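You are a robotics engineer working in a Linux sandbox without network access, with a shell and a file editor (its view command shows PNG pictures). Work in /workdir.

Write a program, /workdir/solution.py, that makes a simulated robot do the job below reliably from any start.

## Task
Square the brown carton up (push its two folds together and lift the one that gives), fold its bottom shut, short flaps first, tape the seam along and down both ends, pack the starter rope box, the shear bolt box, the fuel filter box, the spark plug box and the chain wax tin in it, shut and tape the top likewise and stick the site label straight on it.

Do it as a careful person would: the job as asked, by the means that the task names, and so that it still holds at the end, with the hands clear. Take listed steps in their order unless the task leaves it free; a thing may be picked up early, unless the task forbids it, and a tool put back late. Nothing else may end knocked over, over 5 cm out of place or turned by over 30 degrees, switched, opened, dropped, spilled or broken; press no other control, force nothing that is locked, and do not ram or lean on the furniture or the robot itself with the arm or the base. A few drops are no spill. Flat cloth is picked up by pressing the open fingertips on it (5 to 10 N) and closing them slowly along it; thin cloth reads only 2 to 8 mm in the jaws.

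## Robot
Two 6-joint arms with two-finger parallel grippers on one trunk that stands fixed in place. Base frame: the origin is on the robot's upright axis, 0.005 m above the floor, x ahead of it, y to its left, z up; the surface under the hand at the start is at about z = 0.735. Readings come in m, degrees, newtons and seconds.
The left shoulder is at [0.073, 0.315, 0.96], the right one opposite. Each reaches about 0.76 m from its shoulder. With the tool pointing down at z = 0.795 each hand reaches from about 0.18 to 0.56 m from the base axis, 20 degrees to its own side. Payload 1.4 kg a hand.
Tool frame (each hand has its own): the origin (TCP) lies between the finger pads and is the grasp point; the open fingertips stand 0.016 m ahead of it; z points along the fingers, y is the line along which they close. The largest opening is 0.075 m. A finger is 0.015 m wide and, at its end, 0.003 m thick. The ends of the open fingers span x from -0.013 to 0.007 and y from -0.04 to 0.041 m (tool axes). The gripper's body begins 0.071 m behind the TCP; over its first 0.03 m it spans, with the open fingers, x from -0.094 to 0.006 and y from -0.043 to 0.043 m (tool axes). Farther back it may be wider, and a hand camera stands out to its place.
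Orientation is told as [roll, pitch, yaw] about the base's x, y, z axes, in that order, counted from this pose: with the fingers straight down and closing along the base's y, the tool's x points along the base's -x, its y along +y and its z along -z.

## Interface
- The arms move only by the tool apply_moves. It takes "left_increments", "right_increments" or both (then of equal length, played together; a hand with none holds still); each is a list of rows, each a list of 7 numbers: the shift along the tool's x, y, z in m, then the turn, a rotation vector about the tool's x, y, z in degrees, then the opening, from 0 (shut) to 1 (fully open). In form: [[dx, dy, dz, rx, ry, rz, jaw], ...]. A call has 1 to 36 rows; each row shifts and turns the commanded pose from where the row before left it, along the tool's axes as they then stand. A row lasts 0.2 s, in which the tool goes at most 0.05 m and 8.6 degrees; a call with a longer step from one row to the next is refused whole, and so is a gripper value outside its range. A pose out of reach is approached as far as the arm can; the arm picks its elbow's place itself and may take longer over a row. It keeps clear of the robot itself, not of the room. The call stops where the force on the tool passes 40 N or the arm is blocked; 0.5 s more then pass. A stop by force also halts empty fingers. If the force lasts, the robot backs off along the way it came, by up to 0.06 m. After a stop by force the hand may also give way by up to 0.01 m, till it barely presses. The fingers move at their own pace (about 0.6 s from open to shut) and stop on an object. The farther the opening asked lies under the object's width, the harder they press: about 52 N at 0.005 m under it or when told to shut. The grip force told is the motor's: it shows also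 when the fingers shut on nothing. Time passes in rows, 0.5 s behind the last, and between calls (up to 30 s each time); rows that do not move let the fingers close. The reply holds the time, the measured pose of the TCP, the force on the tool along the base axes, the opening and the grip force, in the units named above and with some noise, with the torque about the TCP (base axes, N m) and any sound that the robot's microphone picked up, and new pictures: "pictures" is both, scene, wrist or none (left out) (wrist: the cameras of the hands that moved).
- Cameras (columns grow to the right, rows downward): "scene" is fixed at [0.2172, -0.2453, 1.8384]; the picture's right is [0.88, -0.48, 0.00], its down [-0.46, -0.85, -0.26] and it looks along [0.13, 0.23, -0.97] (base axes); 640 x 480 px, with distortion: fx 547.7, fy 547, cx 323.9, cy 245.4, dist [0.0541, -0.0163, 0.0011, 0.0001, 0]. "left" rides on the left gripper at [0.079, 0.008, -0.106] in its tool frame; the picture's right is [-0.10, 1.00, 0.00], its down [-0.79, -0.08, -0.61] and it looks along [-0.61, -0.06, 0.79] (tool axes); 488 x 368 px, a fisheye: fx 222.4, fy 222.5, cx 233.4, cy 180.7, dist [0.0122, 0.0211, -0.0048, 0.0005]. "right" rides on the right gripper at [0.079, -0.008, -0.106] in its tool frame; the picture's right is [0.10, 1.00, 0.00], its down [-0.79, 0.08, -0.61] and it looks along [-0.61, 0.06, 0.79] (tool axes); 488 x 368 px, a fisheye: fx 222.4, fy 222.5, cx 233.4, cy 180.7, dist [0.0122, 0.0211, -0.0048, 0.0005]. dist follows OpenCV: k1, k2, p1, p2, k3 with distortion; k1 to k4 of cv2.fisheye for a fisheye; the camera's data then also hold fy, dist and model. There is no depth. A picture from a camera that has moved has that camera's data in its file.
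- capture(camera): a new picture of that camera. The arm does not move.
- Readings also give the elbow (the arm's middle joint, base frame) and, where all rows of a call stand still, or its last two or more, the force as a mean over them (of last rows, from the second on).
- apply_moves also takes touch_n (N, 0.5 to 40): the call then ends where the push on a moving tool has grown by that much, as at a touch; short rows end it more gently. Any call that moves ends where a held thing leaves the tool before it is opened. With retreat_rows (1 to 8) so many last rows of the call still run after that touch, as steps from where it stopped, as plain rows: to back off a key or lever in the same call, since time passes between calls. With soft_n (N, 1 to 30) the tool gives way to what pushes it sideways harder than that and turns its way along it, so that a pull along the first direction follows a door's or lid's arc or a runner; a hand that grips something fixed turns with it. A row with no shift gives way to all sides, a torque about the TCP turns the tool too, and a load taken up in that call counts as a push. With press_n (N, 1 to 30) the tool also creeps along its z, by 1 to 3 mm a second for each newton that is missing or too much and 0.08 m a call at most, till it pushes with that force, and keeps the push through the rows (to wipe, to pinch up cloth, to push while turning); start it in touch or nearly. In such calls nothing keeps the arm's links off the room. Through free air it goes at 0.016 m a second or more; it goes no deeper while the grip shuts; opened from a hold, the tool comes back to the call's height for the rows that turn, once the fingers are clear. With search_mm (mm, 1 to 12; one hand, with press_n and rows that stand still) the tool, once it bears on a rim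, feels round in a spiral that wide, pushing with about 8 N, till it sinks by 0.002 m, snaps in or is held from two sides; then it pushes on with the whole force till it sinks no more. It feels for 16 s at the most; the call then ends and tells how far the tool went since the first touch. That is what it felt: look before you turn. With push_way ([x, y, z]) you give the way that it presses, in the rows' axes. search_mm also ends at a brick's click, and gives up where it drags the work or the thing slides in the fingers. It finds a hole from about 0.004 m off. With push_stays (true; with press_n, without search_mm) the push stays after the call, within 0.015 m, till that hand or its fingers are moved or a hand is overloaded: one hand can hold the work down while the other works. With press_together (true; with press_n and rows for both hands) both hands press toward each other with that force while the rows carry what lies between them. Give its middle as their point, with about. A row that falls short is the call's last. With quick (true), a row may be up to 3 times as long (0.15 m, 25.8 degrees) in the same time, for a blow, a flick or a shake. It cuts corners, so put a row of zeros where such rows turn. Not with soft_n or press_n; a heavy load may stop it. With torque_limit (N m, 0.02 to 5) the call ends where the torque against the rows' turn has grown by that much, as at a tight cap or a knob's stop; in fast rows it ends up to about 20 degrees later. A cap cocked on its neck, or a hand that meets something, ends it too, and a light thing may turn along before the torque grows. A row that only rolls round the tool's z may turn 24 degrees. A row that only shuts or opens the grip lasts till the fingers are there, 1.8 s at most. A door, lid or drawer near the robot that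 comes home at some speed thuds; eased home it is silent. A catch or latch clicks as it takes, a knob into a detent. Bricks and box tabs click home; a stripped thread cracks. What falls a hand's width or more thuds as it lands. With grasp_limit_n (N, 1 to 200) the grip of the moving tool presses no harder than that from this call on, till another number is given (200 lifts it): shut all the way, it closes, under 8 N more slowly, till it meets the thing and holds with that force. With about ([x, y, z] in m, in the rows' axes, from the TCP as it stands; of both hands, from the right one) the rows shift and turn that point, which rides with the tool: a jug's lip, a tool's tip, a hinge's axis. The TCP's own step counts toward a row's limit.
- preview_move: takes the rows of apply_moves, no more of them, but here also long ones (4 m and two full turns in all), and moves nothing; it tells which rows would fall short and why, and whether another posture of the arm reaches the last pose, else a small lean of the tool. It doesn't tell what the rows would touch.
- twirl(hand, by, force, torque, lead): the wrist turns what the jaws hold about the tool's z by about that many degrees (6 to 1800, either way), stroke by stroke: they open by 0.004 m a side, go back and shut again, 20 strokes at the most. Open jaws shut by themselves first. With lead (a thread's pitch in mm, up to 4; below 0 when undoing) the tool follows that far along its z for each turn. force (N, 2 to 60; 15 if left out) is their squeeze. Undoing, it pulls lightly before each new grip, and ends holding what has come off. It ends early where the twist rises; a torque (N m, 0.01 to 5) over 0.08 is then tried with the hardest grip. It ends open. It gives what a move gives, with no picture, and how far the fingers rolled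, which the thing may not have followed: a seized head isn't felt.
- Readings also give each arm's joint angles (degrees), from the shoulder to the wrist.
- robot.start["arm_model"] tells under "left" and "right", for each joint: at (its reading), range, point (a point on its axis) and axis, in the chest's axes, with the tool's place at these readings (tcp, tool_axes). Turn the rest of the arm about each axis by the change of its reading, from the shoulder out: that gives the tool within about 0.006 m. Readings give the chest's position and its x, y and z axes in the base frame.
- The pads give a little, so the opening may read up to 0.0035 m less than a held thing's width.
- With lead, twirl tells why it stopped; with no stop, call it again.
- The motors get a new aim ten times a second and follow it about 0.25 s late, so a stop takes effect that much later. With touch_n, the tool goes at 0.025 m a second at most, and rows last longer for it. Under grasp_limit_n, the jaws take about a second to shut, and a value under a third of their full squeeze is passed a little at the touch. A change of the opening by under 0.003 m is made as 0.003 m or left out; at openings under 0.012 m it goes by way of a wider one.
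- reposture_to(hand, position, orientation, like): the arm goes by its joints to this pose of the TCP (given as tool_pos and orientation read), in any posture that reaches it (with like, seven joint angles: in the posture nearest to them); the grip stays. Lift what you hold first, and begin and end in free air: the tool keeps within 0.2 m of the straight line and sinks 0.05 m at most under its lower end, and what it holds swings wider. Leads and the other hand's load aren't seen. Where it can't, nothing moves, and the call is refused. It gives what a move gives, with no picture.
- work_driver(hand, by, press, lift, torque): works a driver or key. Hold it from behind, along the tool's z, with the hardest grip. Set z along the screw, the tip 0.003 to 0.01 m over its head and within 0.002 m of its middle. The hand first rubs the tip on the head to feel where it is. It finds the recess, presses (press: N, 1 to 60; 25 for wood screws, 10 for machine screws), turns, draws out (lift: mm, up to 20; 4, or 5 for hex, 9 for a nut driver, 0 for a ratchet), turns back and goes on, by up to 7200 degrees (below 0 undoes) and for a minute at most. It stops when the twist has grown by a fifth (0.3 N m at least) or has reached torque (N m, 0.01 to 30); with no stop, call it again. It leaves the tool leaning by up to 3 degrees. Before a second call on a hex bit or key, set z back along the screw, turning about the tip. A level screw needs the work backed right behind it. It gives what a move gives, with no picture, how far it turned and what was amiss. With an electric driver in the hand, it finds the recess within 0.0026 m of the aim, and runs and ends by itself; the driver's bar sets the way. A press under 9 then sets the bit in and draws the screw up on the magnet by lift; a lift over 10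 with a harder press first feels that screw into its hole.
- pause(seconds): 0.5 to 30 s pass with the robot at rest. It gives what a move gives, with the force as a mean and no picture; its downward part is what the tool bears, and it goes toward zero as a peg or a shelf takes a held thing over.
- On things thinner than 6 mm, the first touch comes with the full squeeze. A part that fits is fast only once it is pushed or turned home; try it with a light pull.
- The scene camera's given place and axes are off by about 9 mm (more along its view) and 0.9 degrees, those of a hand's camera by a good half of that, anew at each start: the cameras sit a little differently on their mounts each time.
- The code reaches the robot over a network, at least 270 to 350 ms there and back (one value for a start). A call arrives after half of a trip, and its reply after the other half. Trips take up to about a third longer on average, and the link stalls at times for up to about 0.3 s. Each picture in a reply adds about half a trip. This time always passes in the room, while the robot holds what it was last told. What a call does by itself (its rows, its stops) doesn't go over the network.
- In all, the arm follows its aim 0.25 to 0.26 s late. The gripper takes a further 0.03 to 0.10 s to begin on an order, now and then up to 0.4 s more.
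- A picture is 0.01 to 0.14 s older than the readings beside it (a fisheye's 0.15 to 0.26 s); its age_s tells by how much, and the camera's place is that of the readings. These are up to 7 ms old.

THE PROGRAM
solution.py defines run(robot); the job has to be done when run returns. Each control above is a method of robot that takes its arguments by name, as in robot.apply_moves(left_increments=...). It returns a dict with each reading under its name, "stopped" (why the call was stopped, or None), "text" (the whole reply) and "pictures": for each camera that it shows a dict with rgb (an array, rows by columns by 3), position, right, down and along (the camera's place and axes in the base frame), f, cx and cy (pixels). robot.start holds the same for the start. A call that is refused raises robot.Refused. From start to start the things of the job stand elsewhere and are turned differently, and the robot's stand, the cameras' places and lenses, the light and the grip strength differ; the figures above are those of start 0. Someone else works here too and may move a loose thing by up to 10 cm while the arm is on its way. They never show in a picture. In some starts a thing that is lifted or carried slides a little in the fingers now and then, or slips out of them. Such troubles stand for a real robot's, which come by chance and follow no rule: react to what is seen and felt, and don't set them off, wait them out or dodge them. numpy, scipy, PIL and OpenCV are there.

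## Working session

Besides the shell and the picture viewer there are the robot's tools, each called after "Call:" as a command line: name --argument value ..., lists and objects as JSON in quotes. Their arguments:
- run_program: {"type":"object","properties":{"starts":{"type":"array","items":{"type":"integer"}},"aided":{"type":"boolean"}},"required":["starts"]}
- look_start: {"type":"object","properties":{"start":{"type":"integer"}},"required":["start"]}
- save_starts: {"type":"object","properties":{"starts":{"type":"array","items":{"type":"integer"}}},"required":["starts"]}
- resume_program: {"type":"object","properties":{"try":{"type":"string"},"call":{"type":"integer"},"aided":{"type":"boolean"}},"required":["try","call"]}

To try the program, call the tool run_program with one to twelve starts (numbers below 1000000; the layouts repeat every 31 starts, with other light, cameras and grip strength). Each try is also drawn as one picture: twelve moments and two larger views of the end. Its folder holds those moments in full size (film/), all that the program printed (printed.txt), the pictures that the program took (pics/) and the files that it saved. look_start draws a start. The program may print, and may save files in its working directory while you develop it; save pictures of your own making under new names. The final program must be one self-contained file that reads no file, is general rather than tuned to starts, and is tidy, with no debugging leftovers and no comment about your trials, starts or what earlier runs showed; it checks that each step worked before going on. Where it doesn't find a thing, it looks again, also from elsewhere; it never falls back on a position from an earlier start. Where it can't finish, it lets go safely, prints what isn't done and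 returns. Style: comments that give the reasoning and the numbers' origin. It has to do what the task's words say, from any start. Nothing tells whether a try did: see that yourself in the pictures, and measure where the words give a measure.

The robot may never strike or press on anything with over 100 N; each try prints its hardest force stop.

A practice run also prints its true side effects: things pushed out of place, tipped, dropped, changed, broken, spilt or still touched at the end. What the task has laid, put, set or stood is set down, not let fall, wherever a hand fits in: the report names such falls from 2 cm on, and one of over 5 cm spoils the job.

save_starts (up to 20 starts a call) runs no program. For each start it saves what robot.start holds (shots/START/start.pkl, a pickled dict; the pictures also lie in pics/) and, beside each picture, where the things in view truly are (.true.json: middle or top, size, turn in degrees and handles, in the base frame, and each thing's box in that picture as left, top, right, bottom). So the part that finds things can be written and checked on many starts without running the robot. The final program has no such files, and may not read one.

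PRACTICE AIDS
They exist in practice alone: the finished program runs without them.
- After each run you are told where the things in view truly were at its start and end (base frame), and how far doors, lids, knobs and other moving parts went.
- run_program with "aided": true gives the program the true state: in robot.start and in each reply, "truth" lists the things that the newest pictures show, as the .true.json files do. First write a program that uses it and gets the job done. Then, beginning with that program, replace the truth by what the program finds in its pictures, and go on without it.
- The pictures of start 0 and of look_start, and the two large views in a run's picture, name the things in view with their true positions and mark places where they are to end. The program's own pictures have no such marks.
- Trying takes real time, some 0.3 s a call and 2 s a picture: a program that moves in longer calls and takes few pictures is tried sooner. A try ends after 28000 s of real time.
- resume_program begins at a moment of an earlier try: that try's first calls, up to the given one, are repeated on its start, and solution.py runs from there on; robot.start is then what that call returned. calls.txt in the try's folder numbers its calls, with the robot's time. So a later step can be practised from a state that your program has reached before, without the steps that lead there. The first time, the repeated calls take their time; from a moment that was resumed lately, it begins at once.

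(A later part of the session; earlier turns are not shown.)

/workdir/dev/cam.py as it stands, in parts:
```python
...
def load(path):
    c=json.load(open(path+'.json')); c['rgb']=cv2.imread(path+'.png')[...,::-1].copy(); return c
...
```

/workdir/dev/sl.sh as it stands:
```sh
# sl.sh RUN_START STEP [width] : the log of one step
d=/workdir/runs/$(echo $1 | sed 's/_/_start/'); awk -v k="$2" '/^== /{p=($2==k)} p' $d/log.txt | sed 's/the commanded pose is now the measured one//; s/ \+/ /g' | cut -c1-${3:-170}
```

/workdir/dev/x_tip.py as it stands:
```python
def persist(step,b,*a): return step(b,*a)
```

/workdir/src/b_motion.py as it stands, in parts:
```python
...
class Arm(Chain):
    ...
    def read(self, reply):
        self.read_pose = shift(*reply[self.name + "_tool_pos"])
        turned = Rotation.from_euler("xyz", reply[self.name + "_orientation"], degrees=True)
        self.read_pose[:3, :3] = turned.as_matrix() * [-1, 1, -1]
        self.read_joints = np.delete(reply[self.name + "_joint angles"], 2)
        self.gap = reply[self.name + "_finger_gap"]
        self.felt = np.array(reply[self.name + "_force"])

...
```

```bash
cd /workdir && sh dev/sl.sh 137_64 5 220 | head -40; sed -n 1,80p src/d_shapes.py
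```

```text
== 5 tape the bottom #113 t=378 cpu=54
 fit #115 tape gun [ 0.693 -0.303] [0] m0.63 689 d[-1 0 0] 
 take tape gun |r e[-3 -2 1] 0d F[0 0 1] g21
 fit #121 carton [ 0.504 -0.123] [-173 87 56 93 56 113] m0.74 1051 d[ 0 -1 0] bbf=52 fbf=52 lbf=93 lw=87 rbf=96 brown=[0.505, -0.045] -174
 gauge #122 tape gun [ 0.805 -1.095 1.164] 0.7247 283.5 [0.966 2.089 0.718]
 shut (18, 48, 14) |l e[-5 -1 0] 1d F[ 0 -1 22] g35 bbf=90 fbf=90 lbf=93 rbf=96 brown=[0.499, -0.047] -176
 start 1 False |r e[ 6 -1 -2] 1d F[ 7 1 -4] g21 6 brown=[0.499, -0.047] -176
 far_wall 1 False |r e[-3 -2 -5] 1d F[ 8 -1 0] g21 6 brown=[0.492, -0.048] -177
 onto_top 1 False |r e[ 1 -1 -2] 1d F[2 0 4] g21 6 brown=[0.492, -0.048] -177
 first_part 1 False |r e[ 1 -1 0] 0d F[-6 0 -7] g21 6 brown=[0.492, -0.048] -177
 along 5 False |r e[ 0 -4 1] 1d F[ 2 -1 6] g21 6 brown=[0.492, -0.048] -177
 to_edge 0 False |r e[ 1 -2 4] 1d F[-1 2 -6] g21 6 brown=[0.492, -0.048] -177
 round_edge 1 False |r e[-15 11 10] 4d F[-4 -2 0] g21 6 brown=[0.492, -0.037] -177
 near_wall 0 False |r e[16 16 38] 7d F[-8 -2 3] g21 6 brown=[0.505, -0.028] -174
 FAILED #133 the tape gun is held up
 fit #138 carton [ 0.526 -0.093] [-160 91 90 90 90 90] m0.73 1030 d[22 31 13] bbf=90 fbf=90 lbf=93 rbf=96 brown=[0.506, -0.02] -161
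 FAILED #138 the carton is not where the hands expect it
 spot [ 0.5 -0.125] 6 0.01416 
 down |r e[-3 1 1] 0d F[-3 1 -2] g21
 fit #144 tape gun [ 0.623 -0.415] [23] m0.78 552 d[4 2 0] 
 fit #146 carton [ 0.524 -0.094] [-161 91 90 90 90 90] m0.72 766 d[-3 -2 0] bbf=90 fbf=90 ftf=3 lbf=93 lw=92 rbf=96 brown=[0.506, -0.02] -161
 fit #148 carton [ 0.501 -0.126] [-176 91 90 90 90 90] m0.82 765 d[ 1 -1 -2] bbf=90 fbf=90 ftf=3 lbf=93 lw=92 rbf=96 brown=[0.505, -0.047] -177
 spot [ 0.501 -0.126] 3 0.01089 here
 fit #150 tape gun [ 0.621 -0.417] [23] m0.74 666 d[-2 -1 0] 
 take tape gun |r e[-2 -2 0] 0d F[ 3 -2 4] g21
 fit #156 carton [ 0.506 -0.124] [-177 91 90 90 90 90] m0.69 972 d[ 4 2 -1] bbf=90 fbf=90 lbf=93 lw=92 rbf=96 brown=[0.505, -0.047] -177
 gauge #157 tape gun [1.076 0.388 0.281] 0.8361 288.5 [0.927 1.73 0.609]
 shut (18, 48, 14) |l e[-14 3 -4] 3d F[-1 0 22] g35 bbf=90 fbf=90 lbf=93 rbf=96 brown=[0.506, -0.053] -177
 start 1 False |r e[5 1 1] 1d F[ 8 0 -2] g21 6 brown=[0.506, -0.053] -177
 far_wall 1 False |r e[-3 -1 -7] 1d F[ 6 -1 -2] g21 6 brown=[0.506, -0.053] -177
 onto_top 1 False |r e[ 1 -1 -2] 1d F[2 0 3] g21 6 brown=[0.506, -0.053] -177
 first_part 1 False |r e[ 5 -1 2] 1d F[-7 1 -7] g21 6 brown=[0.506, -0.053] -177
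 along 5 False |r e[ 4 -4 2] 1d F[2 0 6] g21 6 brown=[0.506, -0.052] -177
 to_edge 1 False |r e[ 2 -3 6] 1d F[ 1 1 -5] g21 6 brown=[0.506, -0.052] -177
 round_edge 0 False |r e[-7 0 -2] 2d F[-1 -2 -1] g21 6 brown=[0.506, -0.049] -177
 near_wall 1 False |r e[1 0 5] 0d F[-5 -1 -2] g21 6 brown=[0.506, -0.049] -177
 cut 0 True |r e[-2 7 6] 2d F[-8 0 -5] g21 6 brown=[0.506, -0.044] -177
 away 0 False |r e[-1 2 2] 1d F[-1 2 -7] g21 6 brown=[0.506, -0.044] -177
 fit #173 carton [ 0.503 -0.125] [-179 90 90 90 90 90] m0.77 489 d[-3 0 -2] bbf=90 fbf=90 ftf=3 lbf=93 lw=92 rbf=96 brown=[0.506, -0.048] -177
 seam [-14 13 40 68 74 78 81 81 82 82 77]


# ---------------------------------------------------------------- shapes (measured in pictures)

def prism(outline, low, high):
    """The four-cornered faces of an upright prism over a convex outline."""
    count = len(outline)
    rings = [np.c_[outline, np.full(count, z)] for z in (low, high)]
    faces = [[rings[0][i - 1], rings[0][i], rings[1][i], rings[1][i - 1]] for i in range(count)]
    faces += [ring[[i, i + 1, -i - 2, -i - 1]] for ring in rings for i in range(count // 2 - 1)]
    return np.array(faces)


def rectangle(x0, x1, y0, y1):
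    return np.array([[x0, y0], [x1, y0], [x1, y1], [x0, y1]])


def circle(x, y, radius, count=12):
    angles = np.arange(count) * 360 / count
    return np.c_[x + radius * cos(angles), y + radius * sin(angles)]


def sheet(x0, x1, y0, y1, z=0.0):
    return np.c_[rectangle(x0, x1, y0, y1), np.full(4, z)][None]


def block(x0, x1, y0, y1, z0, z1, pose=np.eye(4)):
    """An obstacle: the pose of its middle and its half sizes."""
    low, high = np.array([x0, y0, z0]), np.array([x1, y1, z1])
    return pose @ shift(*(low + high) / 2), (high - low) / 2


def balls_along(a, b, radius, spacing=None):
    count = int(norm(np.subtract(b, a)) / (spacing or radius)) + 2
    return np.c_[np.linspace(a, b, count), np.full(count, radius)]


def balls_round(faces, spacing=0.02):
    """Small balls along the faces' edges."""
    balls = [balls_along(face[i - 1], face[i], 0.001, spacing) for face in faces for i in range(4)]
    return np.unique(np.vstack(balls).round(4), axis=0)


CUBE = prism(rectangle(-1, 1, -1, 1), -1, 1)


def balls_on(blocks):
    return balls_round(np.vstack([apply(pose, CUBE[:4] * half) for pose, half in blocks]), 0.03)


def moved(pose, balls):
    """Balls (x, y, z, radius) carried by one pose or by each of an array of poses."""
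    centres = balls[:, :3] @ pose[..., :3, :3].mT + pose[..., None, :3, 3]
    return np.concatenate([centres, np.broadcast_to(balls[:, 3:], centres[..., :1].shape)], -1)


def distance_to(blocks, balls):
    """The least gap between any of the blocks and each set of balls."""
    least = np.ones(balls.shape[:-2])
    for pose, half in blocks:
        out = np.abs((balls[..., :3] - pose[:3, 3]) @ pose[:3, :3]) - half
        gaps = norm(np.maximum(out, 0)) + np.minimum(out.max(-1), 0) - balls[..., 3]
        least = np.minimum(least, gaps.min(-1))
    return least


# A finger is a wedge: its sections' height over the tip, extent along -x, and thickness.
FINGER = np.vstack([sheet(-width, 0.006, 0, thick, TIP - height) for height, width, thick in [
    (0, 0.009, 0.003), (0.01, 0.016, 0.004), (0.02, 0.025, 0.006), (0.03, 0.035, 0.009),
    (0.042, 0.047, 0.015), (0.055, 0.062, 0.022), (0.07, 0.088, 0.032)]])
PALM = prism(circle(-0.044, 0, 0.052), TIP - 0.1, TIP - 0.07)
FINGER_BALLS = balls_round(FINGER, 0.025)
PALM_BALLS = np.vstack([
    balls_round(PALM[:12], 0.03),
    balls_along([-0.044, 0, -0.08], -WRIST_TO_TCP, 0.033),  # motors
    balls_along([-0.01, 0, -0.125], [0.07, 0, -0.125], 0.012),  # the camera's stalk
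    [[0.086, 0, -0.115, 0.026]]])  # the camera
# The robot's beam, mast and shoulders, with the distance that it keeps from them.
CHEST = [block(-0.15, 0.17, -0.43, 0.43, 0.03, 0.115), block(-0.12, 0.1, -0.07, 0.07, -0.7, 1),
         block(0, 0.13, 0.24, 0.36, 0, 0.28), block(0, 0.13, -0.36, -0.24, 0, 0.28)]
```

```bash
cd /workdir && cat dev/mk.py | head -80; ls dev
```

```text
# mk.py [from=RUN_startS:STEP] [stop=K] [dbg=N] [x=extra.py]  -> solution.py (dev build)
import sys,glob,pickle
A=dict(a.split('=') for a in sys.argv[1:]);C={k:int(v) for k,v in A.items() if k in('stop','dbg','split')}
if 'cams' in A: C['cams']=A['cams']
if 'from' in A:
    r,k=A['from'].split(':');r,s=r.split('_');d=glob.glob('/workdir/runs/%03d_start%s'%(int(r),s))[0];C['src']=d+('/fail.pkl' if k=='f' else '/state%02d.pkl'%int(k));C['first']=int(A.get('first',k))
    print('resume',d.split('/')[-1],pickle.load(open(C['src'],'rb'))[1]['n'])
s=''.join(open(f).read() for f in sorted(glob.glob('/workdir/src/*.py')))+'\nCFG=%r\n'%C+open('/workdir/dev/freeze.py').read()+open('/workdir/dev/hook.py').read()+(open(A['x']).read() if 'x' in A else '')
compile(s,'solution.py','exec');open('/workdir/solution.py','w').write(s)
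b.sh
ba.py
benches
cal
cam.py
dall.sh
dry.py
e1.py
e10.py
e11.py
e12.py
e13.py
e14.py
e15.py
e16.py
e17.py
e18.py
e19.py
e2.py
e20.py
e21.py
e22.py
e23.py
e24.py
e25.py
e3.py
e4.py
e5.py
e6.py
e7.py
e8.py
e9.py
env.py
freeze.py
hook.py
kfit.py
last.sh
lay.py
lg.sh
lib0.py
lib1.py
lp.sh
ls.sh
mk.py
mkbench.py
mont.py
ov.py
ovl.py
pr.py
pv.py
s_peek.py
sl.sh
sm.py
sub.py
top.py
tp.py
tr.py
vw.py
x_a.py
x_b.py
x_ends.py
x_grip.py
x_gun.py
x_mu.py
x_pic.py
x_poke.py
x_probe.py
x_roll.py
x_self.py
x_sq.py
x_sq2.py
x_survey.py
x_tip.py
x_tip2.py
```

```bash
cd /workdir && sed -n 80,177p src/d_shapes.py; python3 dev/mk.py from=137_64:5 stop=5 dbg=1 split=2 cams=both x=dev/x_tip.py; cat dev/hook.py | head -90
```

```text
         block(0, 0.13, 0.24, 0.36, 0, 0.28), block(0, 0.13, -0.36, -0.24, 0, 0.28)]


def body_balls(frames):
    """Balls that outline palm, wrist and forearm."""
    return np.concatenate([
        moved(frames[..., 6, :, :], PALM_BALLS),
        moved(frames[..., 4, :, :], balls_along([-0.07, 0, 0], [-0.045, 0, 0], 0.03)),
        moved(frames[..., 3, :, :], balls_along([0, 0, 0], WRIST_LINK * Z, 0.04)),
        moved(frames[..., 2, :, :], balls_along([-0.04, 0, 0], FOREARM * Z, 0.042))], -2)


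def arm_balls(frames, gap, load=Load()):
    """The same with the fingers and what they hold."""
    finger = FINGER_BALLS + [0, gap / 2, 0, 0]
    front = np.vstack([finger, finger * [1, -1, 1, 1], load.balls])
    return np.concatenate([moved(frames[..., 6, :, :], front), body_balls(frames)], -2)


def arm_blocks(frames, gap, load):
    """An arm as an obstacle for the other one."""
    half = gap / 2
    in_tool = [block(-0.035, 0.006, -half - 0.009, half + 0.009, -0.014, TIP),
               block(-0.065, 0.006, -half - 0.025, half + 0.025, -0.054, -0.014),
               block(-0.096, 0.008, -0.052, 0.052, -0.084, -0.05),
               block(-0.077, -0.011, -0.033, 0.033, -0.2, -0.084),
               block(-0.01, 0.11, -0.025, 0.025, -0.14, -0.09), *load.blocks]
    return ([(frames[6] @ pose, size) for pose, size in in_tool]
            + [block(-0.098, 0, -0.03, 0.03, -0.03, 0.03, frames[4])]
            + [block(-0.04, 0.04, -0.04, 0.04, -0.03, length + 0.03, frames[k])
               for k, length in ((2, FOREARM), (3, WRIST_LINK))])


# The carton: the walls' lengths between their hinges (on the inner faces) and their height, the
# flaps' depth, and the card. Short flaps are hinged one card lower, so that they lie underneath.
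LONG, SHORT, HEIGHT, FLAP, CARD = 0.22, 0.15, 0.101, 0.075, 0.004
AJAR = 4.5  # flat, its walls meet at 2 degrees; pictures tell that angle to about 2 degrees


def carton_walls(corner=90.0):
    """Each wall's frame (x along it, y inward, z along the tube) and length, about the middle.
    In order: at -y, +x, +y and -x. corner is the angle at the fold between the last and first."""
    half = LONG / 2 * X, SHORT / 2 * np.array([cos(corner), sin(corner), 0])
    return [(placed(*-half[1], 0), LONG), (placed(*half[0], corner), SHORT),
            (placed(*half[1], 180), LONG), (placed(*-half[0], 180 + corner), SHORT)]


def carton_panels(corner, flaps):
    """Frame, length and depth (along z) of the walls, the four flaps at +z and those at -z."""
    panels = []
    for k, (wall, length) in enumerate(carton_walls(corner)):
        rim = HEIGHT / 2 - CARD * (k % 2)
        panels += [(wall @ shift(z=-rim), length + CARD, 2 * rim)]
        panels += [(wall @ turn(Y, 180 * end) @ shift(z=rim) @ turn(X, -flaps[k + 4 * end]),
                    length - 0.006, FLAP) for end in (0, 1)]
    return panels


def carton_faces(corner, flaps):
    return np.array([apply(pose, [[-length / 2, y, 0], [length / 2, y, 0],
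                                  [length / 2, y, depth], [-length / 2, y, depth]])
                     for pose, length, depth in carton_panels(corner, flaps) for y in (0, -CARD)])


def resting(pose, tilt, faces):
    """The frame of a tilted shape that rests on the table at a pose."""
    return pose @ shift(z=-apply(tilt, faces)[..., 2].min()) @ tilt


# The things to pack: colour and size. The tin is round.
GOODS = {"starter rope box": ("blue", (0.08, 0.054, 0.024)),
         "shear bolt box": ("red", (0.07, 0.048, 0.03)),
         "fuel filter box": ("green", (0.078, 0.04, 0.038)),
         "spark plug box": ("yellow", (0.088, 0.026, 0.026)),
         "chain wax tin": ("orange", (0.054, 0.054, 0.035))}

# The tape gun as it lies on its side plate: x from the handle to the roller, z up from its middle.
GUN_HALF = 0.029
HANDLE_Y = -0.0176
ROLLER, ROLLER_RADIUS = np.array([0.142, -0.051, 0]), 0.012
HANDLE_SECTION = np.array([[0.008, -0.015], [0.011, -0.012], [0.011, 0.012], [0.008, 0.015]])  # one half
GUN_HANDLE = np.roll(prism(np.r_[HANDLE_SECTION, -HANDLE_SECTION] + [HANDLE_Y, 0], -0.1515, -0.022), 1, -1)
GUN_ROLL = prism(circle(0.039, 0.0075, 0.055, 16), -0.025, 0.024)
GUN_BOXES = [(-0.1535, -0.02, HANDLE_Y - 0.011, HANDLE_Y + 0.011, -GUN_HALF, GUN_HALF),
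             (-0.016, 0.094, -0.048, 0.0625, -GUN_HALF, GUN_HALF),
             (0.094, 0.154, -0.063, -0.01, -GUN_HALF, GUN_HALF)]

# The label about its middle, x along it and away from the robot, and the feeder under it.
LABEL_HALF = np.array([0.057, 0.038])
LABEL_SHEET = sheet(-LABEL_HALF[0], LABEL_HALF[0], -LABEL_HALF[1], LABEL_HALF[1])
FEEDER_HEIGHT = 0.0755
FEEDER_BOXES = [(-0.033, 0.085, -0.06, 0.06, -FEEDER_HEIGHT, 0), (-0.057, 0, -0.045, 0.045, -0.015, 0)]

# The table's top about its middle; the leaflet, which leans back, about the middle of its foot.
TABLE_HALF = np.array([0.35, 0.65])
TABLE_TOP = sheet(-TABLE_HALF[0], TABLE_HALF[0], -TABLE_HALF[1], TABLE_HALF[1], -0.003)
LEAFLET_SHEET = apply(turn(Y, -62), sheet(0, 0.3, -0.21, 0.21))
LEAFLET_BOXES = [(0.035 * k, 0.2, -0.21, 0.21, 0, 0.067 * (k + 1)) for k in range(4)]
resume 137_start64 113

# ======== dev hook
np.set_printoptions(precision=3,suppress=True,linewidth=220)
class G: n=0;t=0;b=None;f=None;truth={};seen={};views=[]
def LOG(*a):
    if G.f is None: G.f=open('log.txt','w')
    print(*['%.4g'%x if isinstance(x,float) else x for x in a],file=G.f,flush=True)
def TRUE():
    S=G.seen
    return ' '.join('%s=%d'%(''.join(w[0] for w in n.split()),t['now']) for n,t in sorted(S.items()) if 'now' in t and abs(t['now'])>2 and n not in('back wall','right wall'))+''.join(' %s=%s %d'%(n[:5],S[n]['centre'][:2],S[n]['yaw']) for n in ('brown carton',) if n in S)
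def STATE(b,arms=None):
    return ' '.join('|%s e%s %.0fd F%s g%d'%(a.name[0],((apply(a.pose,a.aim.at)-apply(a.aim.pose,a.aim.at))*1e3).round().astype(int),norm(change_of(a.pose,a.aim.pose)[3:]),a.felt.round().astype(int),a.gap*1e3) for a in arms or b.arms)
def DBG(tag,level=1):
    b=G.b
    if level<=CFG.get('dbg',1):
        r=_call(b,'apply_moves',**{a.name+'_increments':[[0]*6+[float(a.aim.gap/OPENING)]] for a in b.arms},pictures=CFG.get('cams','both'))
        for a in b.arms:
            if a.name in r['pictures']: View(r['pictures'][a.name],a,b.arms)
    LOG('  >',tag,'#%d t=%.0f'%(G.n,G.t),STATE(b),TRUE())
_call0=Rig.call
def _call(s,control,**k):
    G.n+=1
    r=_call0(s,control,**k);G.t=r['t']
    G.seen={t['name'].replace('brown carton ',''):t for t in r.get('truth',[])};G.truth.update(G.seen)
    odd={a:v for a,v in r.items() if not a.startswith(('left_','right_','chest','left joints','right joints','stopped ')) and a not in('t','text','truth','pictures','stops so far') and v}
    if 'scene' in (r.get('pictures') or {}): os.makedirs('views',exist_ok=True);pickle.dump(dict(r['pictures']['scene']),open('views/%03d_scene.pkl'%G.n,'wb'))
    if odd and list(odd)!=['heard'] or 'thud' in str(odd): LOG('  !! #%d'%G.n,odd,STATE(s))
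    return r
Rig.call=_call
_move=Rig.move
def _mv(s,paths,speed=.12,rest=0,**k):
    n=CFG.get('split',0);L=max(map(len,paths.values()))
    if not n or speed>.2 or L<=n: return _move(s,paths,speed,rest,**k)
    h=''
    for i in range(0,L,n):
        r=_move(s,{a:p[i:i+n] or p[-1:] for a,p in paths.items()},speed,rest*(i+n>=L),**k);h+=r['heard'];DBG('%d/%d'%(min(i+n,L),L))
    return dict(r,heard=h)
Rig.move=_mv
_vinit=View.__init__
def _vi(s,*a):
    _vinit(s,*a);s.n=G.n;os.makedirs('views',exist_ok=True)
    pickle.dump(dict(s.__dict__,arm=s.arm.name,loads={a.name:tuple(x)[1:] for a,x in s.loads.items()},states={a.name:x for a,x in s.states.items()}),open('views/%03d_%s.pkl'%(G.n,s.arm.name),'wb'))
View.__init__=_vi
_acc=Thing.accept
def _ac(s,f):
    old=s.pose;r=_acc(s,f)
    if G.n>18 or not r: LOG('  fit #%d'%G.n,s.name,'' if r else 'NO',f.values[:2],np.round(f.values[2:]).astype(int),'m%.2f %d'%(f.match,f.shown),'' if old is None else 'd%s'%np.round(np.r_[(f.values[:2]-old[:2,3])*1e3,wrap(f.values[2]-yaw_of(old))]).astype(int),TRUE() if s.name=='carton' else '')
    return r
Thing.accept=_ac
_finit=Failed.__init__
def _fi(s,*a):
    _finit(s,*a);LOG('  FAILED #%d'%G.n,*a);G.lost=getattr(G,'lost',0)+('nowhere' in a[0])
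    if G.lost>1: raise KeyError('lost')
Failed.__init__=_fi
def run(robot):
    import traceback
    first=0;src=CFG.get('src')
    if src:
        class R0: start=pickle.load(open('/workdir/shots/0/start.pkl','rb'))
        b=Bench(R0);b.robot=robot;m=thaw(b,src);G.n=m['n'];first=CFG['first'];G.truth=m.get('truth',{})
    else: b=Bench(robot)
    G.b=b
    try:
        for k,(name,step,*ar) in enumerate(STEPS):
            if k<first: continue
            freeze(b,'state%02d.pkl'%k,n=G.n,truth=G.truth)
            if k>=CFG.get('stop',99): break
            LOG('== %d %s #%d t=%.0f cpu=%.0f'%(k,name,G.n,G.t,time.process_time()));persist(step,b,*ar)
        else: freeze(b,'state%02d.pkl'%(k+1),n=G.n,truth=G.truth)
        if 'extra' in globals(): extra(b);freeze(b,'state99.pkl',n=G.n,truth=G.truth)
        LOG('== END #%d t=%.0f'%(G.n,G.t))
    except Exception as e:
        LOG(traceback.format_exc() if not isinstance(e,Failed) and getattr(G,"lost",0)<2 else ' <- '.join('%s:%d'%(x.name,x.lineno) for x in traceback.extract_tb(e.__traceback__)[::-1]));freeze(b,'fail.pkl',n=G.n,truth=G.truth);print('FAIL',e)
        CFG['dbg']=9;DBG('fail')
def peek(b,arm,P,ways):
    for yaw,pitch,d in ways:
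        aim=Aim(hand(P,yaw,pitch)@turn(Y,-20)@shift(z=-d)@turn(Y,20)@shift(*FINGERTIP-arm.mount[:3,3]),0)
        if room(arm,[aim],b.obstacles()+b.other_arm(arm))>.005: b.travel({arm:aim});b.look([arm]);LOG('peek',G.n,yaw,pitch,d);return
    LOG('no peek')
def INSIDE(b):
    if 'brown carton' not in G.truth: return ''
    c=G.truth['brown carton'];F=placed(*c['centre'][:2],0,c['yaw'])@shift(y=-.077);F=F@turn(Z,180*(F[0,1]<0));z=.96-b.left.shoulder[2,3]
    return ' '.join('%s%s y%d t%s;'%(g.name.split()[1],(apply(inv(F),np.array(t['centre'])-z*Z)*1e3).round().astype(int),wrap(t['yaw']-c['yaw'],180),t.get('tilt','')) for g in b.goods for t in [G.seen.get(g.name)] if t and norm(np.array(t['centre'][:2])-F[:2,3])<.13)
```

```bash
cd /workdir && python3 dev/mk.py from=137_64:5 stop=6 dbg=1 split=2 cams=both x=dev/x_tip.py
```

```text
resume 137_start64 113
```

Call:
resume_program --try "137_start64" --call 113 --aided true

```text
start 64: the program ran to its end; ended at 482 s after 53 calls; force stops 0; side effects: sp carton front bottom is still touched; sp gun is still touched; picture: runs/138_start64/film.png
truly, at the start (base frame, m): starter rope box middle [0.385, 0.595, 0.749], turned 160.0 degrees; brown carton inside top [0.448, 0.205, 0.816], turned -80.0 degrees; shear bolt box middle [0.306, 0.441, 0.752], turned -8.0 degrees; fuel filter box middle [0.44, 0.369, 0.756], turned -143.0 degrees; spark plug box middle [0.3, 0.588, 0.75], turned -82.0 degrees; chain wax tin middle [0.453, -0.313, 0.755], turned 81.0 degrees; site label middle [0.558, 0.443, 0.812], turned -80.0 degrees; brown carton back bottom flap middle [0.431, 0.05, 0.748], turned to 0.0 degrees (shut 90.0, open 0.0); brown carton right bottom flap middle [0.441, 0.016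, 0.742], turned to -0.0 degrees (shut 90.0, open 0.0); brown carton left bottom flap middle [0.403, 0.232, 0.745], turned to 0.0 degrees (shut 90.0, open 0.0); brown carton front bottom flap middle [0.405, 0.197, 0.739], turned to 0.0 degrees (shut 90.0, open 0.0); brown carton left wall middle [0.486, 0.247, 0.745], turned to 2.0 degrees (shut 90.0, open 0.0); brown carton back wall middle [0.519, 0.065, 0.748], turned to 178.0 degrees (shut 90.0, open 0.0); brown carton right wall middle [0.525, 0.03, 0.742], turned to 2.0 degrees (shut 90.0, open 0.0); label feeder middle [0.583, 0.448, 0.775], turned -80.0 degrees; brown carton left top flap middle [0.57, 0.262, 0.745], turned to 0.0 degrees (shut 90.0, open 0.0)
truly, at the end (base frame, m): brown carton middle [0.504, -0.027, 0.861], turned -175.0 degrees; starter rope box middle [0.385, 0.595, 0.749], turned 160.0 degrees; brown carton inside top [0.511, -0.103, 0.907], turned -175.0 degrees; shear bolt box middle [0.306, 0.441, 0.752], turned -8.0 degrees; fuel filter box middle [0.411, 0.492, 0.756], turned 174.0 degrees; spark plug box middle [0.3, 0.588, 0.75], turned -82.0 degrees; chain wax tin middle [0.453, -0.313, 0.755], turned 81.0 degrees; site label middle [0.558, 0.443, 0.812], turned -80.0 degrees; brown carton front bottom flap middle [0.507, -0.064, 0.911], turned to 90.6 degrees (shut 90.0, open 0.0); brown carton left bottom flap middle [0.586, -0.097, 0.906], turned to 93.6 degrees (shut 90.0, open 0.0); brown carton back bottom flap middle [0.518, -0.141, 0.913], turned to 90.4 degrees (shut 90.0, open 0.0); red tape gun middle [0.304, -0.148, 1.031], turned 17.0 degrees; brown carton right bottom flap middle [0.439, -0.108, 0.904], turned to 97.3 degrees (shut 90.0, open 0.0); brown carton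 left wall middle [0.624, -0.093, 0.862], turned to 91.3 degrees (shut 90.0, open 0.0); brown carton back wall middle [0.522, -0.18, 0.863], turned to 88.7 degrees (shut 90.0, open 0.0); brown carton right wall middle [0.401, -0.114, 0.862], turned to 91.3 degrees (shut 90.0, open 0.0)
truly, parts that move: brown carton back bottom flap turns from 90 (shut) to 0 (open) degrees: 0 at the start, -7.3 to 90.5 on the way, 90.4 at the end; brown carton right bottom flap turns from 90 (shut) to 0 (open) degrees: -0 at the start, -1.3 to 162.8 on the way, 97.3 at the end; brown carton left bottom flap turns from 90 (shut) to 0 (open) degrees: 0 at the start, 0 to 156.7 on the way, 93.6 at the end; brown carton front bottom flap turns from 90 (shut) to 0 (open) degrees: 0 at the start, -1.5 to 90.6 on the way, 90.6 at the end; brown carton left wall turns from 90 (shut) to 0 (open) degrees: 2 at the start, 2 to 109 on the way, 91.3 at the end; brown carton back wall turns from 90 (shut) to 0 (open) degrees: 178 at the start, 71 to 178 on the way, 88.7 at the end; brown carton right wall turns from 90 (shut) to 0 (open) degrees: 2 at the start, 2 to 109 on the way, 91.3 at the end; brown carton left top flap turns from 90 (shut) to 0 (open) degrees: 0 at the start, 0 to 0 on the way, -0 at the end
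FAIL the tape gun is held up
```

```bash
cd /workdir && tail -22 runs/138_start64/log.txt | cut -c1-220; ls runs/138_start64/pics | tail -30 | grep png | tr '\n' ' '; cat dev/pv.py
```

```text
  > 2/4 #140 t=428 |l e[-4 -3  1] 1d F[-1  2 22] g34 |r e[-7 -1 -4] 1d F[10 -1 -3] g21 bbf=90 fbf=90 lbf=93 rbf=96 brown=[0.494, -0.048] -177
  > 4/4 #142 t=432 |l e[-4 -3  1] 1d F[-1  1 20] g34 |r e[-2 -3 -7] 1d F[ 6 -1 -2] g21 bbf=90 fbf=90 lbf=93 rbf=96 brown=[0.494, -0.048] -177
   far_wall 1 False |r e[-2 -3 -7] 1d F[ 6 -1 -2] g21 6 brown=[0.494, -0.048] -177
  > 2/4 #144 t=436 |l e[-4 -3  1] 1d F[-1  1 21] g34 |r e[-2 -2 -2] 1d F[ 4  0 -1] g21 bbf=90 fbf=90 ftf=2 rbf=96 brown=[0.494, -0.048] -177
  > 4/4 #146 t=439 |l e[-4 -3  1] 1d F[-1  1 22] g34 |r e[ 0 -1 -1] 0d F[1 0 3] g21 bbf=90 fbf=90 ftf=2 rbf=96 brown=[0.494, -0.048] -177
   onto_top 1 False |r e[ 0 -1 -1] 0d F[1 0 3] g21 6 brown=[0.494, -0.048] -177
   first_part 1 False |r e[ 4 -3  0] 1d F[-7  0 -7] g21 6 brown=[0.494, -0.048] -177
  > 2/4 #149 t=446 |l e[ 0  4 -4] 1d F[ 1  1 -2] g35 |r e[ 4 -3  1] 1d F[-4  0 -6] g21 bbf=90 fbf=90 rbf=96 brown=[0.494, -0.048] -177
  > 4/4 #151 t=450 |l e[-1  1  1] 0d F[-6  2 -2] g0 |r e[ 4 -3  1] 1d F[-4  1 -6] g21 bbf=90 fbf=90 lw=91 rbf=96 brown=[0.494, -0.048] -177
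   along 5 False |r e[ 2 -5  0] 1d F[2 0 5] g21 6 brown=[0.494, -0.048] -177
  > 2/4 #154 t=461 |l e[-2  1  1] 0d F[-4  3 -1] g0 |r e[ 2 -5  0] 1d F[1 0 6] g21 bbf=90 fbf=90 lbf=93 lw=91 rbf=96 brown=[0.494, -0.048] -177
  > 4/4 #156 t=465 |l e[-3 -1 -1] 0d F[-2  2 20] g0 |r e[ 2 -5 -1] 1d F[2 0 7] g21 bbf=90 fbf=90 lbf=93 lw=91 rbf=96 brown=[0.494, -0.048] -177
   to_edge 0 False |r e[ 3 -1  5] 1d F[ 1  0 -3] g21 6 brown=[0.494, -0.048] -177
  > 2/4 #159 t=471 |l e[-3 -1 -2] 1d F[-1  1 21] g0 |r e[-5  7 12] 2d F[-3 -1  1] g21 bbf=90 fbf=90 ftf=7 lbf=93 lw=91 rbf=96 brown=[0.494, -0.04] -177
  > 4/4 #161 t=474 |l e[-3 -1 -2] 1d F[-1  1 22] g0 |r e[-15  10   9] 4d F[-5 -2  0] g21 bbf=90 fbf=90 lbf=93 lw=91 rbf=96 brown=[0.494, -0.037] -177
   round_edge 1 False |r e[-15  10   9] 4d F[-5 -2  0] g21 6 brown=[0.494, -0.037] -177
  > 2/3 #163 t=478 |l e[-3 -1 -4] 1d F[-2  0 19] g0 |r e[13 18 39] 7d F[-7 -1  2] g21 bbf=90 fbf=90 lbf=93 lw=91 rbf=97 brown=[0.504, -0.027] -175
  > 3/3 #165 t=480 |l e[-3 -1 -4] 1d F[ 0  1 20] g0 |r e[13 18 39] 7d F[-6 -1  2] g21 bbf=90 fbf=90 lbf=93 lw=91 rbf=97 brown=[0.504, -0.027] -175
   near_wall 0 False |r e[13 18 39] 7d F[-6 -1  2] g21 7 brown=[0.504, -0.027] -175
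  FAILED #165 the tape gun is held up
roll:2393 <- tape_seam:2409 <- persist:2799 <- run:2783
  > fail #166 t=481 |l e[-3 -1 -4] 1d F[ 0  1 19] g0 |r e[13 18 39] 7d F[-7  0  2] g21 bbf=90 fbf=90 lbf=93 lw=91 rbf=97 brown=[0.504, -0.027] -175
194_left.png 194_right.png 194_scene.png 196_left.png 196_right.png 196_scene.png 198_left.png 198_right.png 198_scene.png 200_left.png 200_right.png 200_scene.png 201_left.png 201_right.png 201_scene.png # pv.py size RUN_START:n[lrs],n.. ... : chosen pictures of several runs -> v/a.png
import sys;exec(open('/workdir/dev/env.py').read())
S=int(sys.argv[1]);ims=[];lab=[]
for a in sys.argv[2:]:
    run,ns=a.split(':');d=glob.glob('/workdir/runs/%03d_start%s'%tuple(map(int,run.split('_'))))[0]
    for n in ns.split(','):
        c=n.lstrip('0123456789') or 'lrs'
        for f in sorted(glob.glob(d+'/views/%03d_[%s]*.pkl'%(int(n.rstrip('lrs')),c))):
            im=pickle.load(open(f,'rb'))['rgb'][...,::-1];ims.append(cv2.resize(np.ascontiguousarray(im if 'scene' in f else im[::-1,::-1]),(S,S*3//4),interpolation=cv2.INTER_AREA));lab.append(run.split('_')[1]+':'+os.path.basename(f)[:5])
mont(ims,min(len(ims),1560//S),1,'/workdir/v/a.png',lab)
```

```bash
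cd /workdir && python3 dev/pv.py 520 138_64:159,161,163
```

```text
(no output)
```

View /workdir/v/a.png

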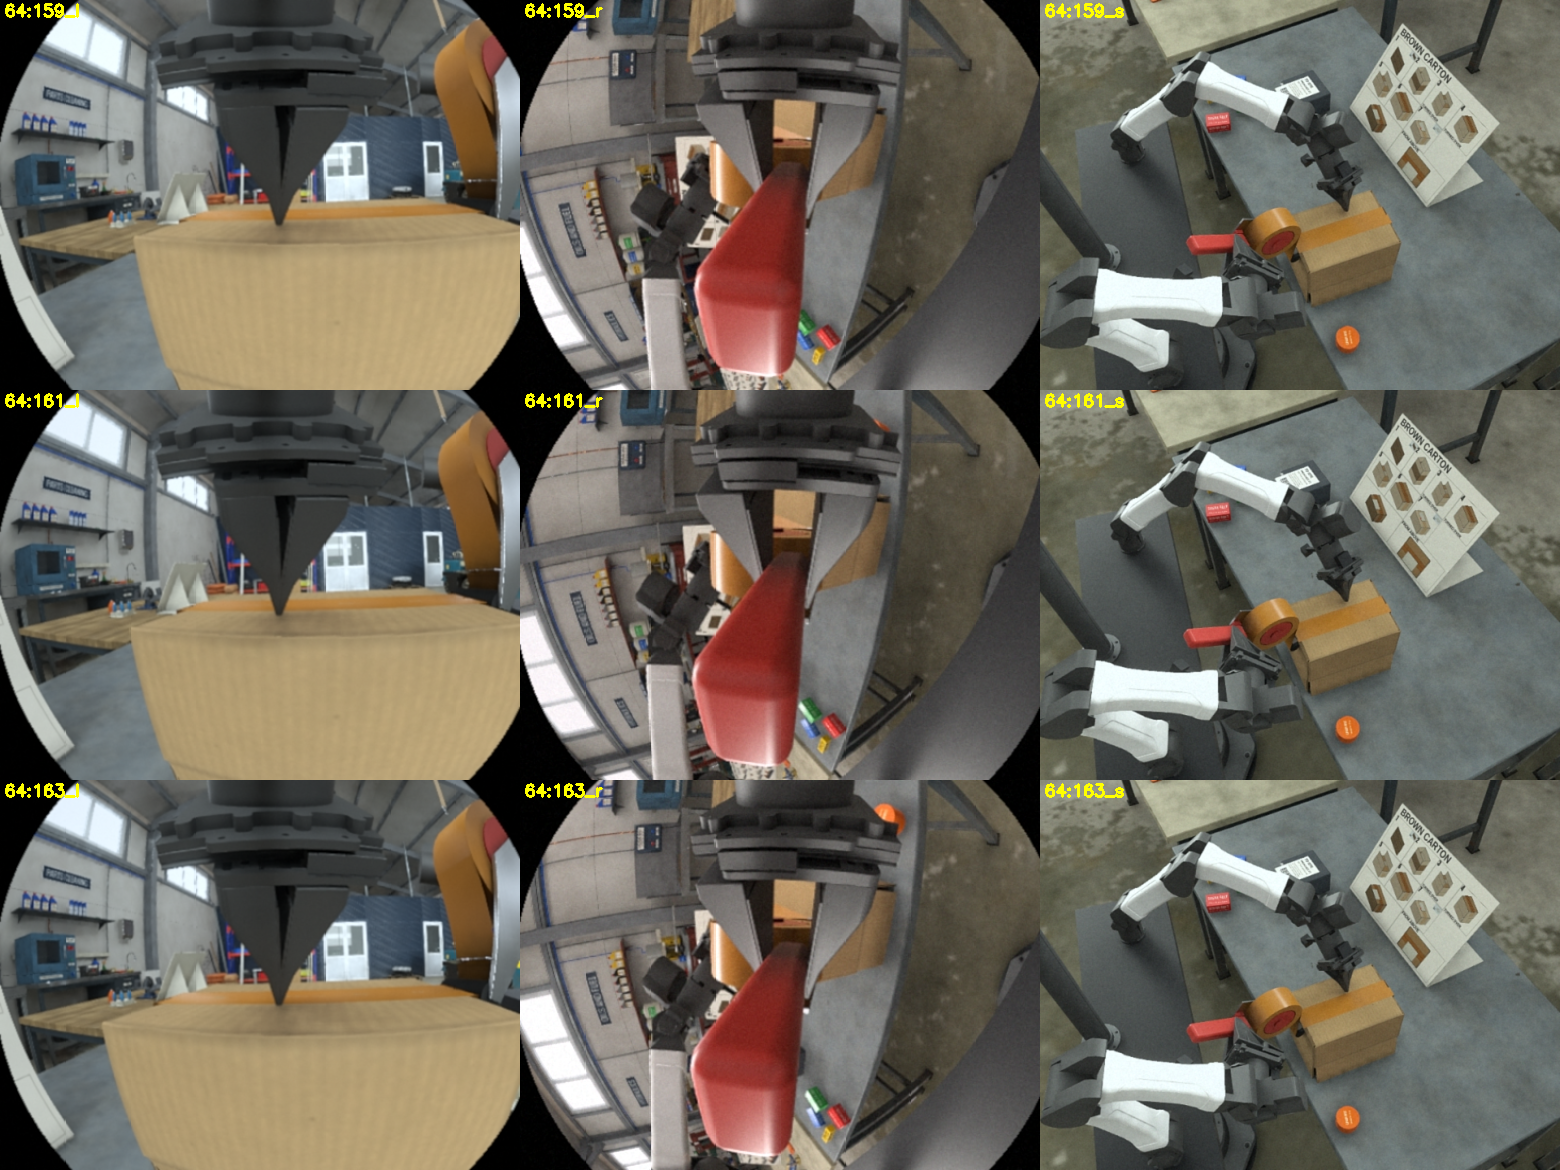

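```bash
cd /workdir && cat > /tmp/t1.py <<'E'
exec(open('/workdir/dev/env.py').read())
ims=[]
for n in (157,159,161,163):
    for f in glob.glob('/workdir/runs/138_start64/views/%03d_scene.pkl'%n):
        im=pickle.load(open(f,'rb'))['rgb'][...,::-1]
        ims.append(cv2.resize(np.ascontiguousarray(im[220:480,0:460]),None,fx=2,fy=2,interpolation=cv2.INTER_CUBIC))
cv2.imwrite('/workdir/v/a.png',np.vstack(ims[-2:]))
E
python3 /tmp/t1.py; cat dev/env.py | head -70; cat src/b_motion.py
```

```text
# exec'd by offline scripts: loads src + helpers
import sys,glob,pickle,time,os,json
sys.path.insert(0,'/workdir/dev')
for _f in sorted(glob.glob('/workdir/src/*.py')): exec(compile(open(_f).read(),_f,'exec'))
from tr import truth,start
from mont import mont
np.set_printoptions(precision=3,suppress=True,linewidth=200)
def load_survey(s,cal=True):
    d=glob.glob('/workdir/runs/042_start%d'%s)[0];st,A=pickle.load(open(d+'/survey.pkl','rb'));arms={}
    for n,a in A.items():
        arms[n]=Arm(n,start(s));arms[n].__dict__.update({k:x for k,x in a.items() if k!='shoulder'})
    views=[]
    for x in st:
        v=View.__new__(View);v.__dict__.update(x);v.arm=arms[x['arm']];v.states={arms[n]:q for n,q in x['states'].items()};v.loads={};views.append(v)
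    arms=list(arms.values())
    if cal:
        for a,(z,m,sh,cl) in zip(arms,pickle.load(open(d+'/cal.pkl','rb'))): a.zero_error=z;a.mount=m;a.shoulder=shift(*sh-.74*Z);a.cloud=cl-.74*Z
    for v in views: v.place()
    for a in arms: a.grey=balance([v for v in views if v.arm is a])
    return views,arms,d
def drawpoly(im,v,P,col,k=1,closed=True):
    P=np.asarray(P,float);Q=np.vstack([np.linspace(a,b,8) for a,b in zip(P,np.roll(P,-1,0))]);uv=v.pixels(apply(inv(v.pose),Q))
    cv2.polylines(im,[np.int32(((uv+.5)*k-.5)*16)],True,col,1,cv2.LINE_AA,4)
def big(v,k): return cv2.resize(v.rgb[...,::-1],None,fx=k,fy=k,interpolation=cv2.INTER_CUBIC)

def outline(im,v,faces,col=(255,0,255)):
    cv2.drawContours(im,cv2.findContours(silhouette(v,faces),cv2.RETR_LIST,cv2.CHAIN_APPROX_NONE)[0],-1,col,1)
class FakeRobot:
    class Refused(Exception): pass
    def __init__(s,n): s.start=start(n)
def replay_survey(s):
    views,arms,d=load_survey(s,False);b=Bench(FakeRobot(s));b.left,b.right=b.arms=arms;it=iter(views)
    for v in views:v.maps={}
    b.swing=lambda *a,**k:None;b.look=lambda *a:[next(it),next(it)]
    b.survey();del b.swing,b.look;return b,views
def fake_bench(s):
    f='/workdir/dev/benches/%d.pkl'%s
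    if os.path.exists(f):
        b=Bench(FakeRobot(s));thaw(b,f);return b
    b=Bench(FakeRobot(s));T=truth(s);z0=[t for t in T.values() if 'box' in t['name']][0]['foot_top_z'][0]
    for a in b.arms: a.shoulder=Chain(a.side,z0).shoulder;a.aim=Aim(a.links(SURVEY[-1])[-1],0);a.gap=0
    I=T['brown carton inside'];b.carton.pose=placed(*I['top'][:2],0,I['yaw'])@shift(.075,.045)
    for t in b.things[2:]:
        n=[k for k in T if k.endswith(t.name)]
        if n: t.pose=placed(*T[n[0]]['centre'][:2],t.height,T[n[0]]['yaw']+90*(t is b.label))
    return b
exec(open('/workdir/dev/freeze.py').read())
def LOG(*a): pass
def DBG(*a): pass
def STATE(*a): return ""
CFG={}
def dry(b,verbose=False):
    "make a bench run without a robot: moves succeed at once, things are where expected"
    global gauge,fit,coloured,seam_is_covered
    b.rows=0
    for t in b.loose:
        if t.arm is None: t.arm=b.right if t is b.gun or t.round else b.left
    def call(control,**k):
        b.rows+=max([len(v) for n,v in k.items() if n.endswith('increments')]+[0])+4;G.n+=1
        for a in b.arms:
            q=a.joints_for(shift(*.02*unit(a.aim.force)*(norm(a.aim.force)>18))@a.aim.pose)[0];a.read_joints=q-a.zero_error-a.strain(q,a.aim)[1]
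            if a.aim.gap>0 or not a.load.blocks: a.gap=a.aim.gap
            if 'grasp_limit_n' in k and a.name+'_increments' in k and a.aim.gap==0:
                t=min([t for t in b.things if t.pose is not None],key=lambda t:distance_to(t.blocks(),np.r_[a.tip,0][None]));a.gap=getattr(t,'width',.003)
        return {'stopped':None,'heard':''}
    def move(paths,speed=.12,rest=0,**k):
        r=Rig.move(b,paths,speed,rest,**k);G.n-=1;b.rows-=4;call('',**k,**{a.name+'_increments':[] for a in paths});f=sys._getframe(1)
        return dict(r,heard='rip rip'+' snap'*('cut' in (f.f_locals.get('part'),f.f_back.f_locals.get('part'))))
    b.move=move;b.call=call;b.look=lambda *a:[None]
    Thing.refit=lambda *a,**k:True;Thing.best_fit=lambda *a:Fit(0,1,1,1);gauge=lambda *a:None;coloured=lambda *a:-1;seam_is_covered=lambda *a:True;fit=lambda *a:Fit(np.zeros(4),1,999,0)


# ---------------------------------------------------------------- moving the arms

# The joints give like springs (degrees per N m, from 80 and 10 N m per radian), and friction makes
# them trail their command by TRAIL. Unseen by the motors, the links bend by a further 7 % of that
# give and the gears have a little play. All this is fed forward, so that a hand gets to where it
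# is sent and pushes there with the force that is asked.
GIVE = np.degrees(1 / np.array([80, 80, 80, 10, 10, 10]))
TRAIL = np.array([0.2, 0.68, 0.6, 0.46, 0.41, 0.37])
BEND, PLAY = 0.07 * GIVE, 0.12
SWEEP = np.array([1.7, 1.7, 1.4, 1, 1, 1])  # how far a degree of each joint moves the hand
NO_FORCE = np.zeros(3)
FINGERTIP = TIP * Z

# Where a hand is to go: the tool's pose, the jaws' gap (None keeps it), the force that it is to
# exert there and the point of the tool frame that exerts it.
Aim = namedtuple("Aim", "pose gap force at", defaults=(None, NO_FORCE, FINGERTIP))
# What a hand carries: its weight, and its centre of mass, pose and shape in the tool frame.
Load = namedtuple("Load", "thing weight centre seat blocks balls",
                  defaults=(None, 0.0, FINGERTIP, None, (), np.zeros((0, 4))))


class Arm(Chain):
    """One arm: what it was last told, what it reads, and how its readings are off."""

    def __init__(self, name, reply):
        super().__init__(SIDES[name], 0.74)  # good to a centimetre; the survey measures it
        self.name = name
        self.zero_error = np.zeros(6)
        self.heading = np.zeros(6)  # the way each joint last went, from -1 to 1
        self.load = Load()
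        self.read(reply)
        self.command, self.astray = self.read_pose, False  # astray: the command is only a guess
        self.mount = inv(self.read_pose) @ camera_pose(reply["pictures"][name])
        self.aim = Aim(self.links(self.read_joints)[-1], OPENING)
        self.grey = None  # the table's colour in this hand's camera
        self.motor_aim = self.read_joints

    def read(self, reply):
        self.read_pose = shift(*reply[self.name + "_tool_pos"])
        turned = Rotation.from_euler("xyz", reply[self.name + "_orientation"], degrees=True)
        self.read_pose[:3, :3] = turned.as_matrix() * [-1, 1, -1]
        self.read_joints = np.delete(reply[self.name + "_joint angles"], 2)
        self.gap = reply[self.name + "_finger_gap"]
        self.felt = np.array(reply[self.name + "_force"])

    def strain(self, q, aim):
        """The joint torques from load and push, and the joints' unread bending with them."""
        frames = self.links(q)
        outer = (self.torques(frames, apply(frames[-1], aim.at), -aim.force)
                 + self.torques(frames, apply(frames[-1], self.load.centre),
                           -self.load.weight * Z))
        total = outer + self.own_weight(frames)
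        # The play is taken up the way the torque goes; an unloaded link lags behind its motor.
        return outer, BEND * total + PLAY * np.tanh(total * GIVE * 9 - self.heading * 2)

    @property
    def joints(self):
        q = self.read_joints + self.zero_error
        return q + self.strain(q, self.aim)[1]

    @property
    def pose(self):
        return self.links(self.joints)[-1]

    @property
    def tip(self):
        return apply(self.pose, FINGERTIP)

    @property
    def miss(self):
        """How far the point that it works with is from its aim."""
        return apply(self.pose, self.aim.at) - apply(self.aim.pose, self.aim.at)

    def command_for(self, aim):
        q, margin = self.joints_for(aim.pose)
        if margin < -4:  # more than any zero error could make up for
            raise Failed(f"the {self.name} hand cannot reach that far")
        outer, bent = self.strain(q, aim)
        q = q - self.zero_error - GIVE * outer
        self.heading = np.clip(self.heading + (q - self.motor_aim) / 0.12, -1, 1)
        self.motor_aim = q
        # The elbow is kept a little bent: stretched, it could go over to the other side.
        q = np.clip(q - bent + TRAIL * self.heading, JOINT_LOW + [1, 1, 18, 1, 1, 1], JOINT_HIGH - 1)
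        return Chain(self.side).links(q)[-1]

    def increment(self, command, gap):
        row = [*change_of(self.command, command).tolist(), float(gap / OPENING)]
        self.command, self.aim = command, self.aim._replace(gap=gap)
        return row


def off(aim, way, force=NO_FORCE):
    """An aim moved some way; it pushes only if a force is given."""
    return Aim(shift(*way) @ aim.pose, aim.gap, force, aim.at)


def touching(frame, place, attitude, point=FINGERTIP, force=NO_FORCE, gap=0.0):
    """The aim that puts a point of the fingers at a place, all told in a frame."""
    return Aim(frame @ shift(*place - apply(attitude, point)) @ attitude, gap, frame[:3, :3] @ force,
               np.array(point))


def blend(a, b, share):
    """An aim part of the way from a to b; b's point of action goes along a straight line."""
    at = shift(*b.at)
    return Aim(between(a.pose @ at, b.pose @ at, share) @ inv(at), a.gap if b.gap is None else b.gap,
               a.force + (b.force - a.force) * share, b.at)


def rows_needed(a, b, step, swing):
    change = change_of(a, b)
    return int(max(norm(change[:3]) / step, norm(change[3:]) / swing) + 0.999)


def in_step(paths, speed, rest):
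    """Each arm's aims along its path, in rows of 0.2 s; a turn counts as a shift 0.2 m from its
    axis, and a force builds up by 2 N a row at most."""
    ways = {arm: [arm.aim] for arm in paths}
    for k in range(max(map(len, paths.values())) + rest):
        legs = [(ways[arm][-1], path[min(k, len(path) - 1)]) for arm, path in paths.items()]
        count = max(max(rows_needed(a.pose, b.pose, 0.2 * speed, np.degrees(speed)),
                        int(norm(b.force - a.force) / 2), 1) for a, b in legs)
        for way, (a, b) in zip(ways.values(), legs):
            way += [blend(a, b, (n + 1) / count) for n in range(count)]
    return {arm: way[1:] for arm, way in ways.items()}


def within_limits(rows):
    """Rows of (command, gap) for each arm, with those cut up that are longer than the robot takes."""
    short, last = [], {arm: (arm.command, None) for arm in rows[0]}
    for row in rows:
        parts = max(1, *(rows_needed(last[arm][0], row[arm][0], 0.049, 8.5) for arm in row))
        short += [{arm: (between(last[arm][0], command, (n + 1) / parts), gap)
                   for arm, (command, gap) in row.items()} for n in range(parts)]
        last = row
    return short


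def eased(routes):
    """Joint angles, row by row, along lines from each arm's aim through its route."""
    routes = {arm: np.array([arm.joints_for(arm.aim.pose)[0], *route]) for arm, route in routes.items()}
    along = {arm: np.r_[0, np.cumsum(norm(np.diff(route, axis=0) * SWEEP))]
             for arm, route in routes.items()}
    count = int(max(way[-1] for way in along.values()) / 9) + 4
    shares = np.cumsum(np.minimum(np.minimum(np.arange(count) + 1, count - np.arange(count)), 4))
    return {arm: np.transpose([np.interp(shares / shares[-1] * along[arm][-1], along[arm], column)
                               for column in route.T]) for arm, route in routes.items()}


class Rig:
    """The robot with both its arms."""

    def __init__(self, robot):
        self.robot = robot
        self.left, self.right = self.arms = [Arm(name, robot.start) for name in SIDES]

    def call(self, control, **arguments):
        try:
            reply = getattr(self.robot, control)(**arguments)
        except self.robot.Refused as refusal:
            raise Failed(f"{control} was refused: {refusal}") from refusal
        for arm in self.arms:
            arm.read(reply)
        return reply

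    def move(self, paths, speed=0.12, rest=0, **options):
        """Take arms through their lists of aims, in step with each other, and then stand still
        for some rows. Returns the last reply, with all that was heard on the way."""
        ways, heard = in_step(paths, speed, rest), ""
        rows = within_limits([{arm: (arm.command_for(aim), aim.gap) for arm, aim in zip(ways, aims)}
                              for aims in zip(*ways.values())])
        for first in range(0, len(rows), 36):
            part = {arm.name + "_increments": [arm.increment(*row[arm]) for row in rows[first:first + 36]]
                    for arm in paths}
            reply = self.call("apply_moves", **part, **options)
            heard += str(reply.get("heard") or "")
            if reply["stopped"] or any("out of reach" in key for key in reply):
                self.lose_track(self.arms)
                raise Failed(f"a move ended early ({reply['stopped'] or 'out of reach'})")
        for arm, way in ways.items():
            arm.aim = way[-1]
        return dict(reply, heard=heard)

    def lose_track(self, arms):
        """After a broken-off call both hands' commands are unknown; going to the pose as read sets
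        one. Near the other arm the robot may refuse that."""
        for arm in arms:
            arm.command, arm.astray = arm.read_pose, True
            angles = Rotation.from_matrix(arm.command[:3, :3] * [-1, 1, -1]).as_euler("xyz", degrees=True)
            with contextlib.suppress(Failed):
                self.call("reposture_to", hand=arm.name, position=arm.command[:3, 3].tolist(),
                          orientation=angles.tolist())
                arm.astray = False
            arm.aim = Aim(arm.pose, arm.aim.gap)

    def shut(self, arm, grip):
        """Shut the jaws with some force; the reply may come while they still creep."""
        for _ in range(5):
            before = arm.gap
            self.move({arm: [arm.aim._replace(gap=0)]}, grasp_limit_n=grip)
            if before - arm.gap < 0.001:
                return

    def swing(self, ways, gap=None):
        """Take arms through joint angles, one set of them a row."""
        paths = {arm: [Aim(pose, gap) for pose in arm.links(way)[:, -1]] for arm, way in ways.items()}
        self.lose_track([arm for arm in ways if arm.astray])
        self.move(paths, speed=0.5)
        if astray := [arm for arm in ways if arm.astray]:
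            self.lose_track(astray)
            self.move({arm: paths[arm][-1:] for arm in astray})

    def look(self, arms=None):
        """New views from the hands' cameras. A picture is up to 0.26 s old and the arm trails by
        as much again, so the arms first stand still."""
        arms = arms or self.arms
        reply = self.move({arm: [arm.aim] for arm in arms}, pictures="wrist")
        return [View(reply["pictures"][arm.name], arm, self.arms) for arm in arms]
```

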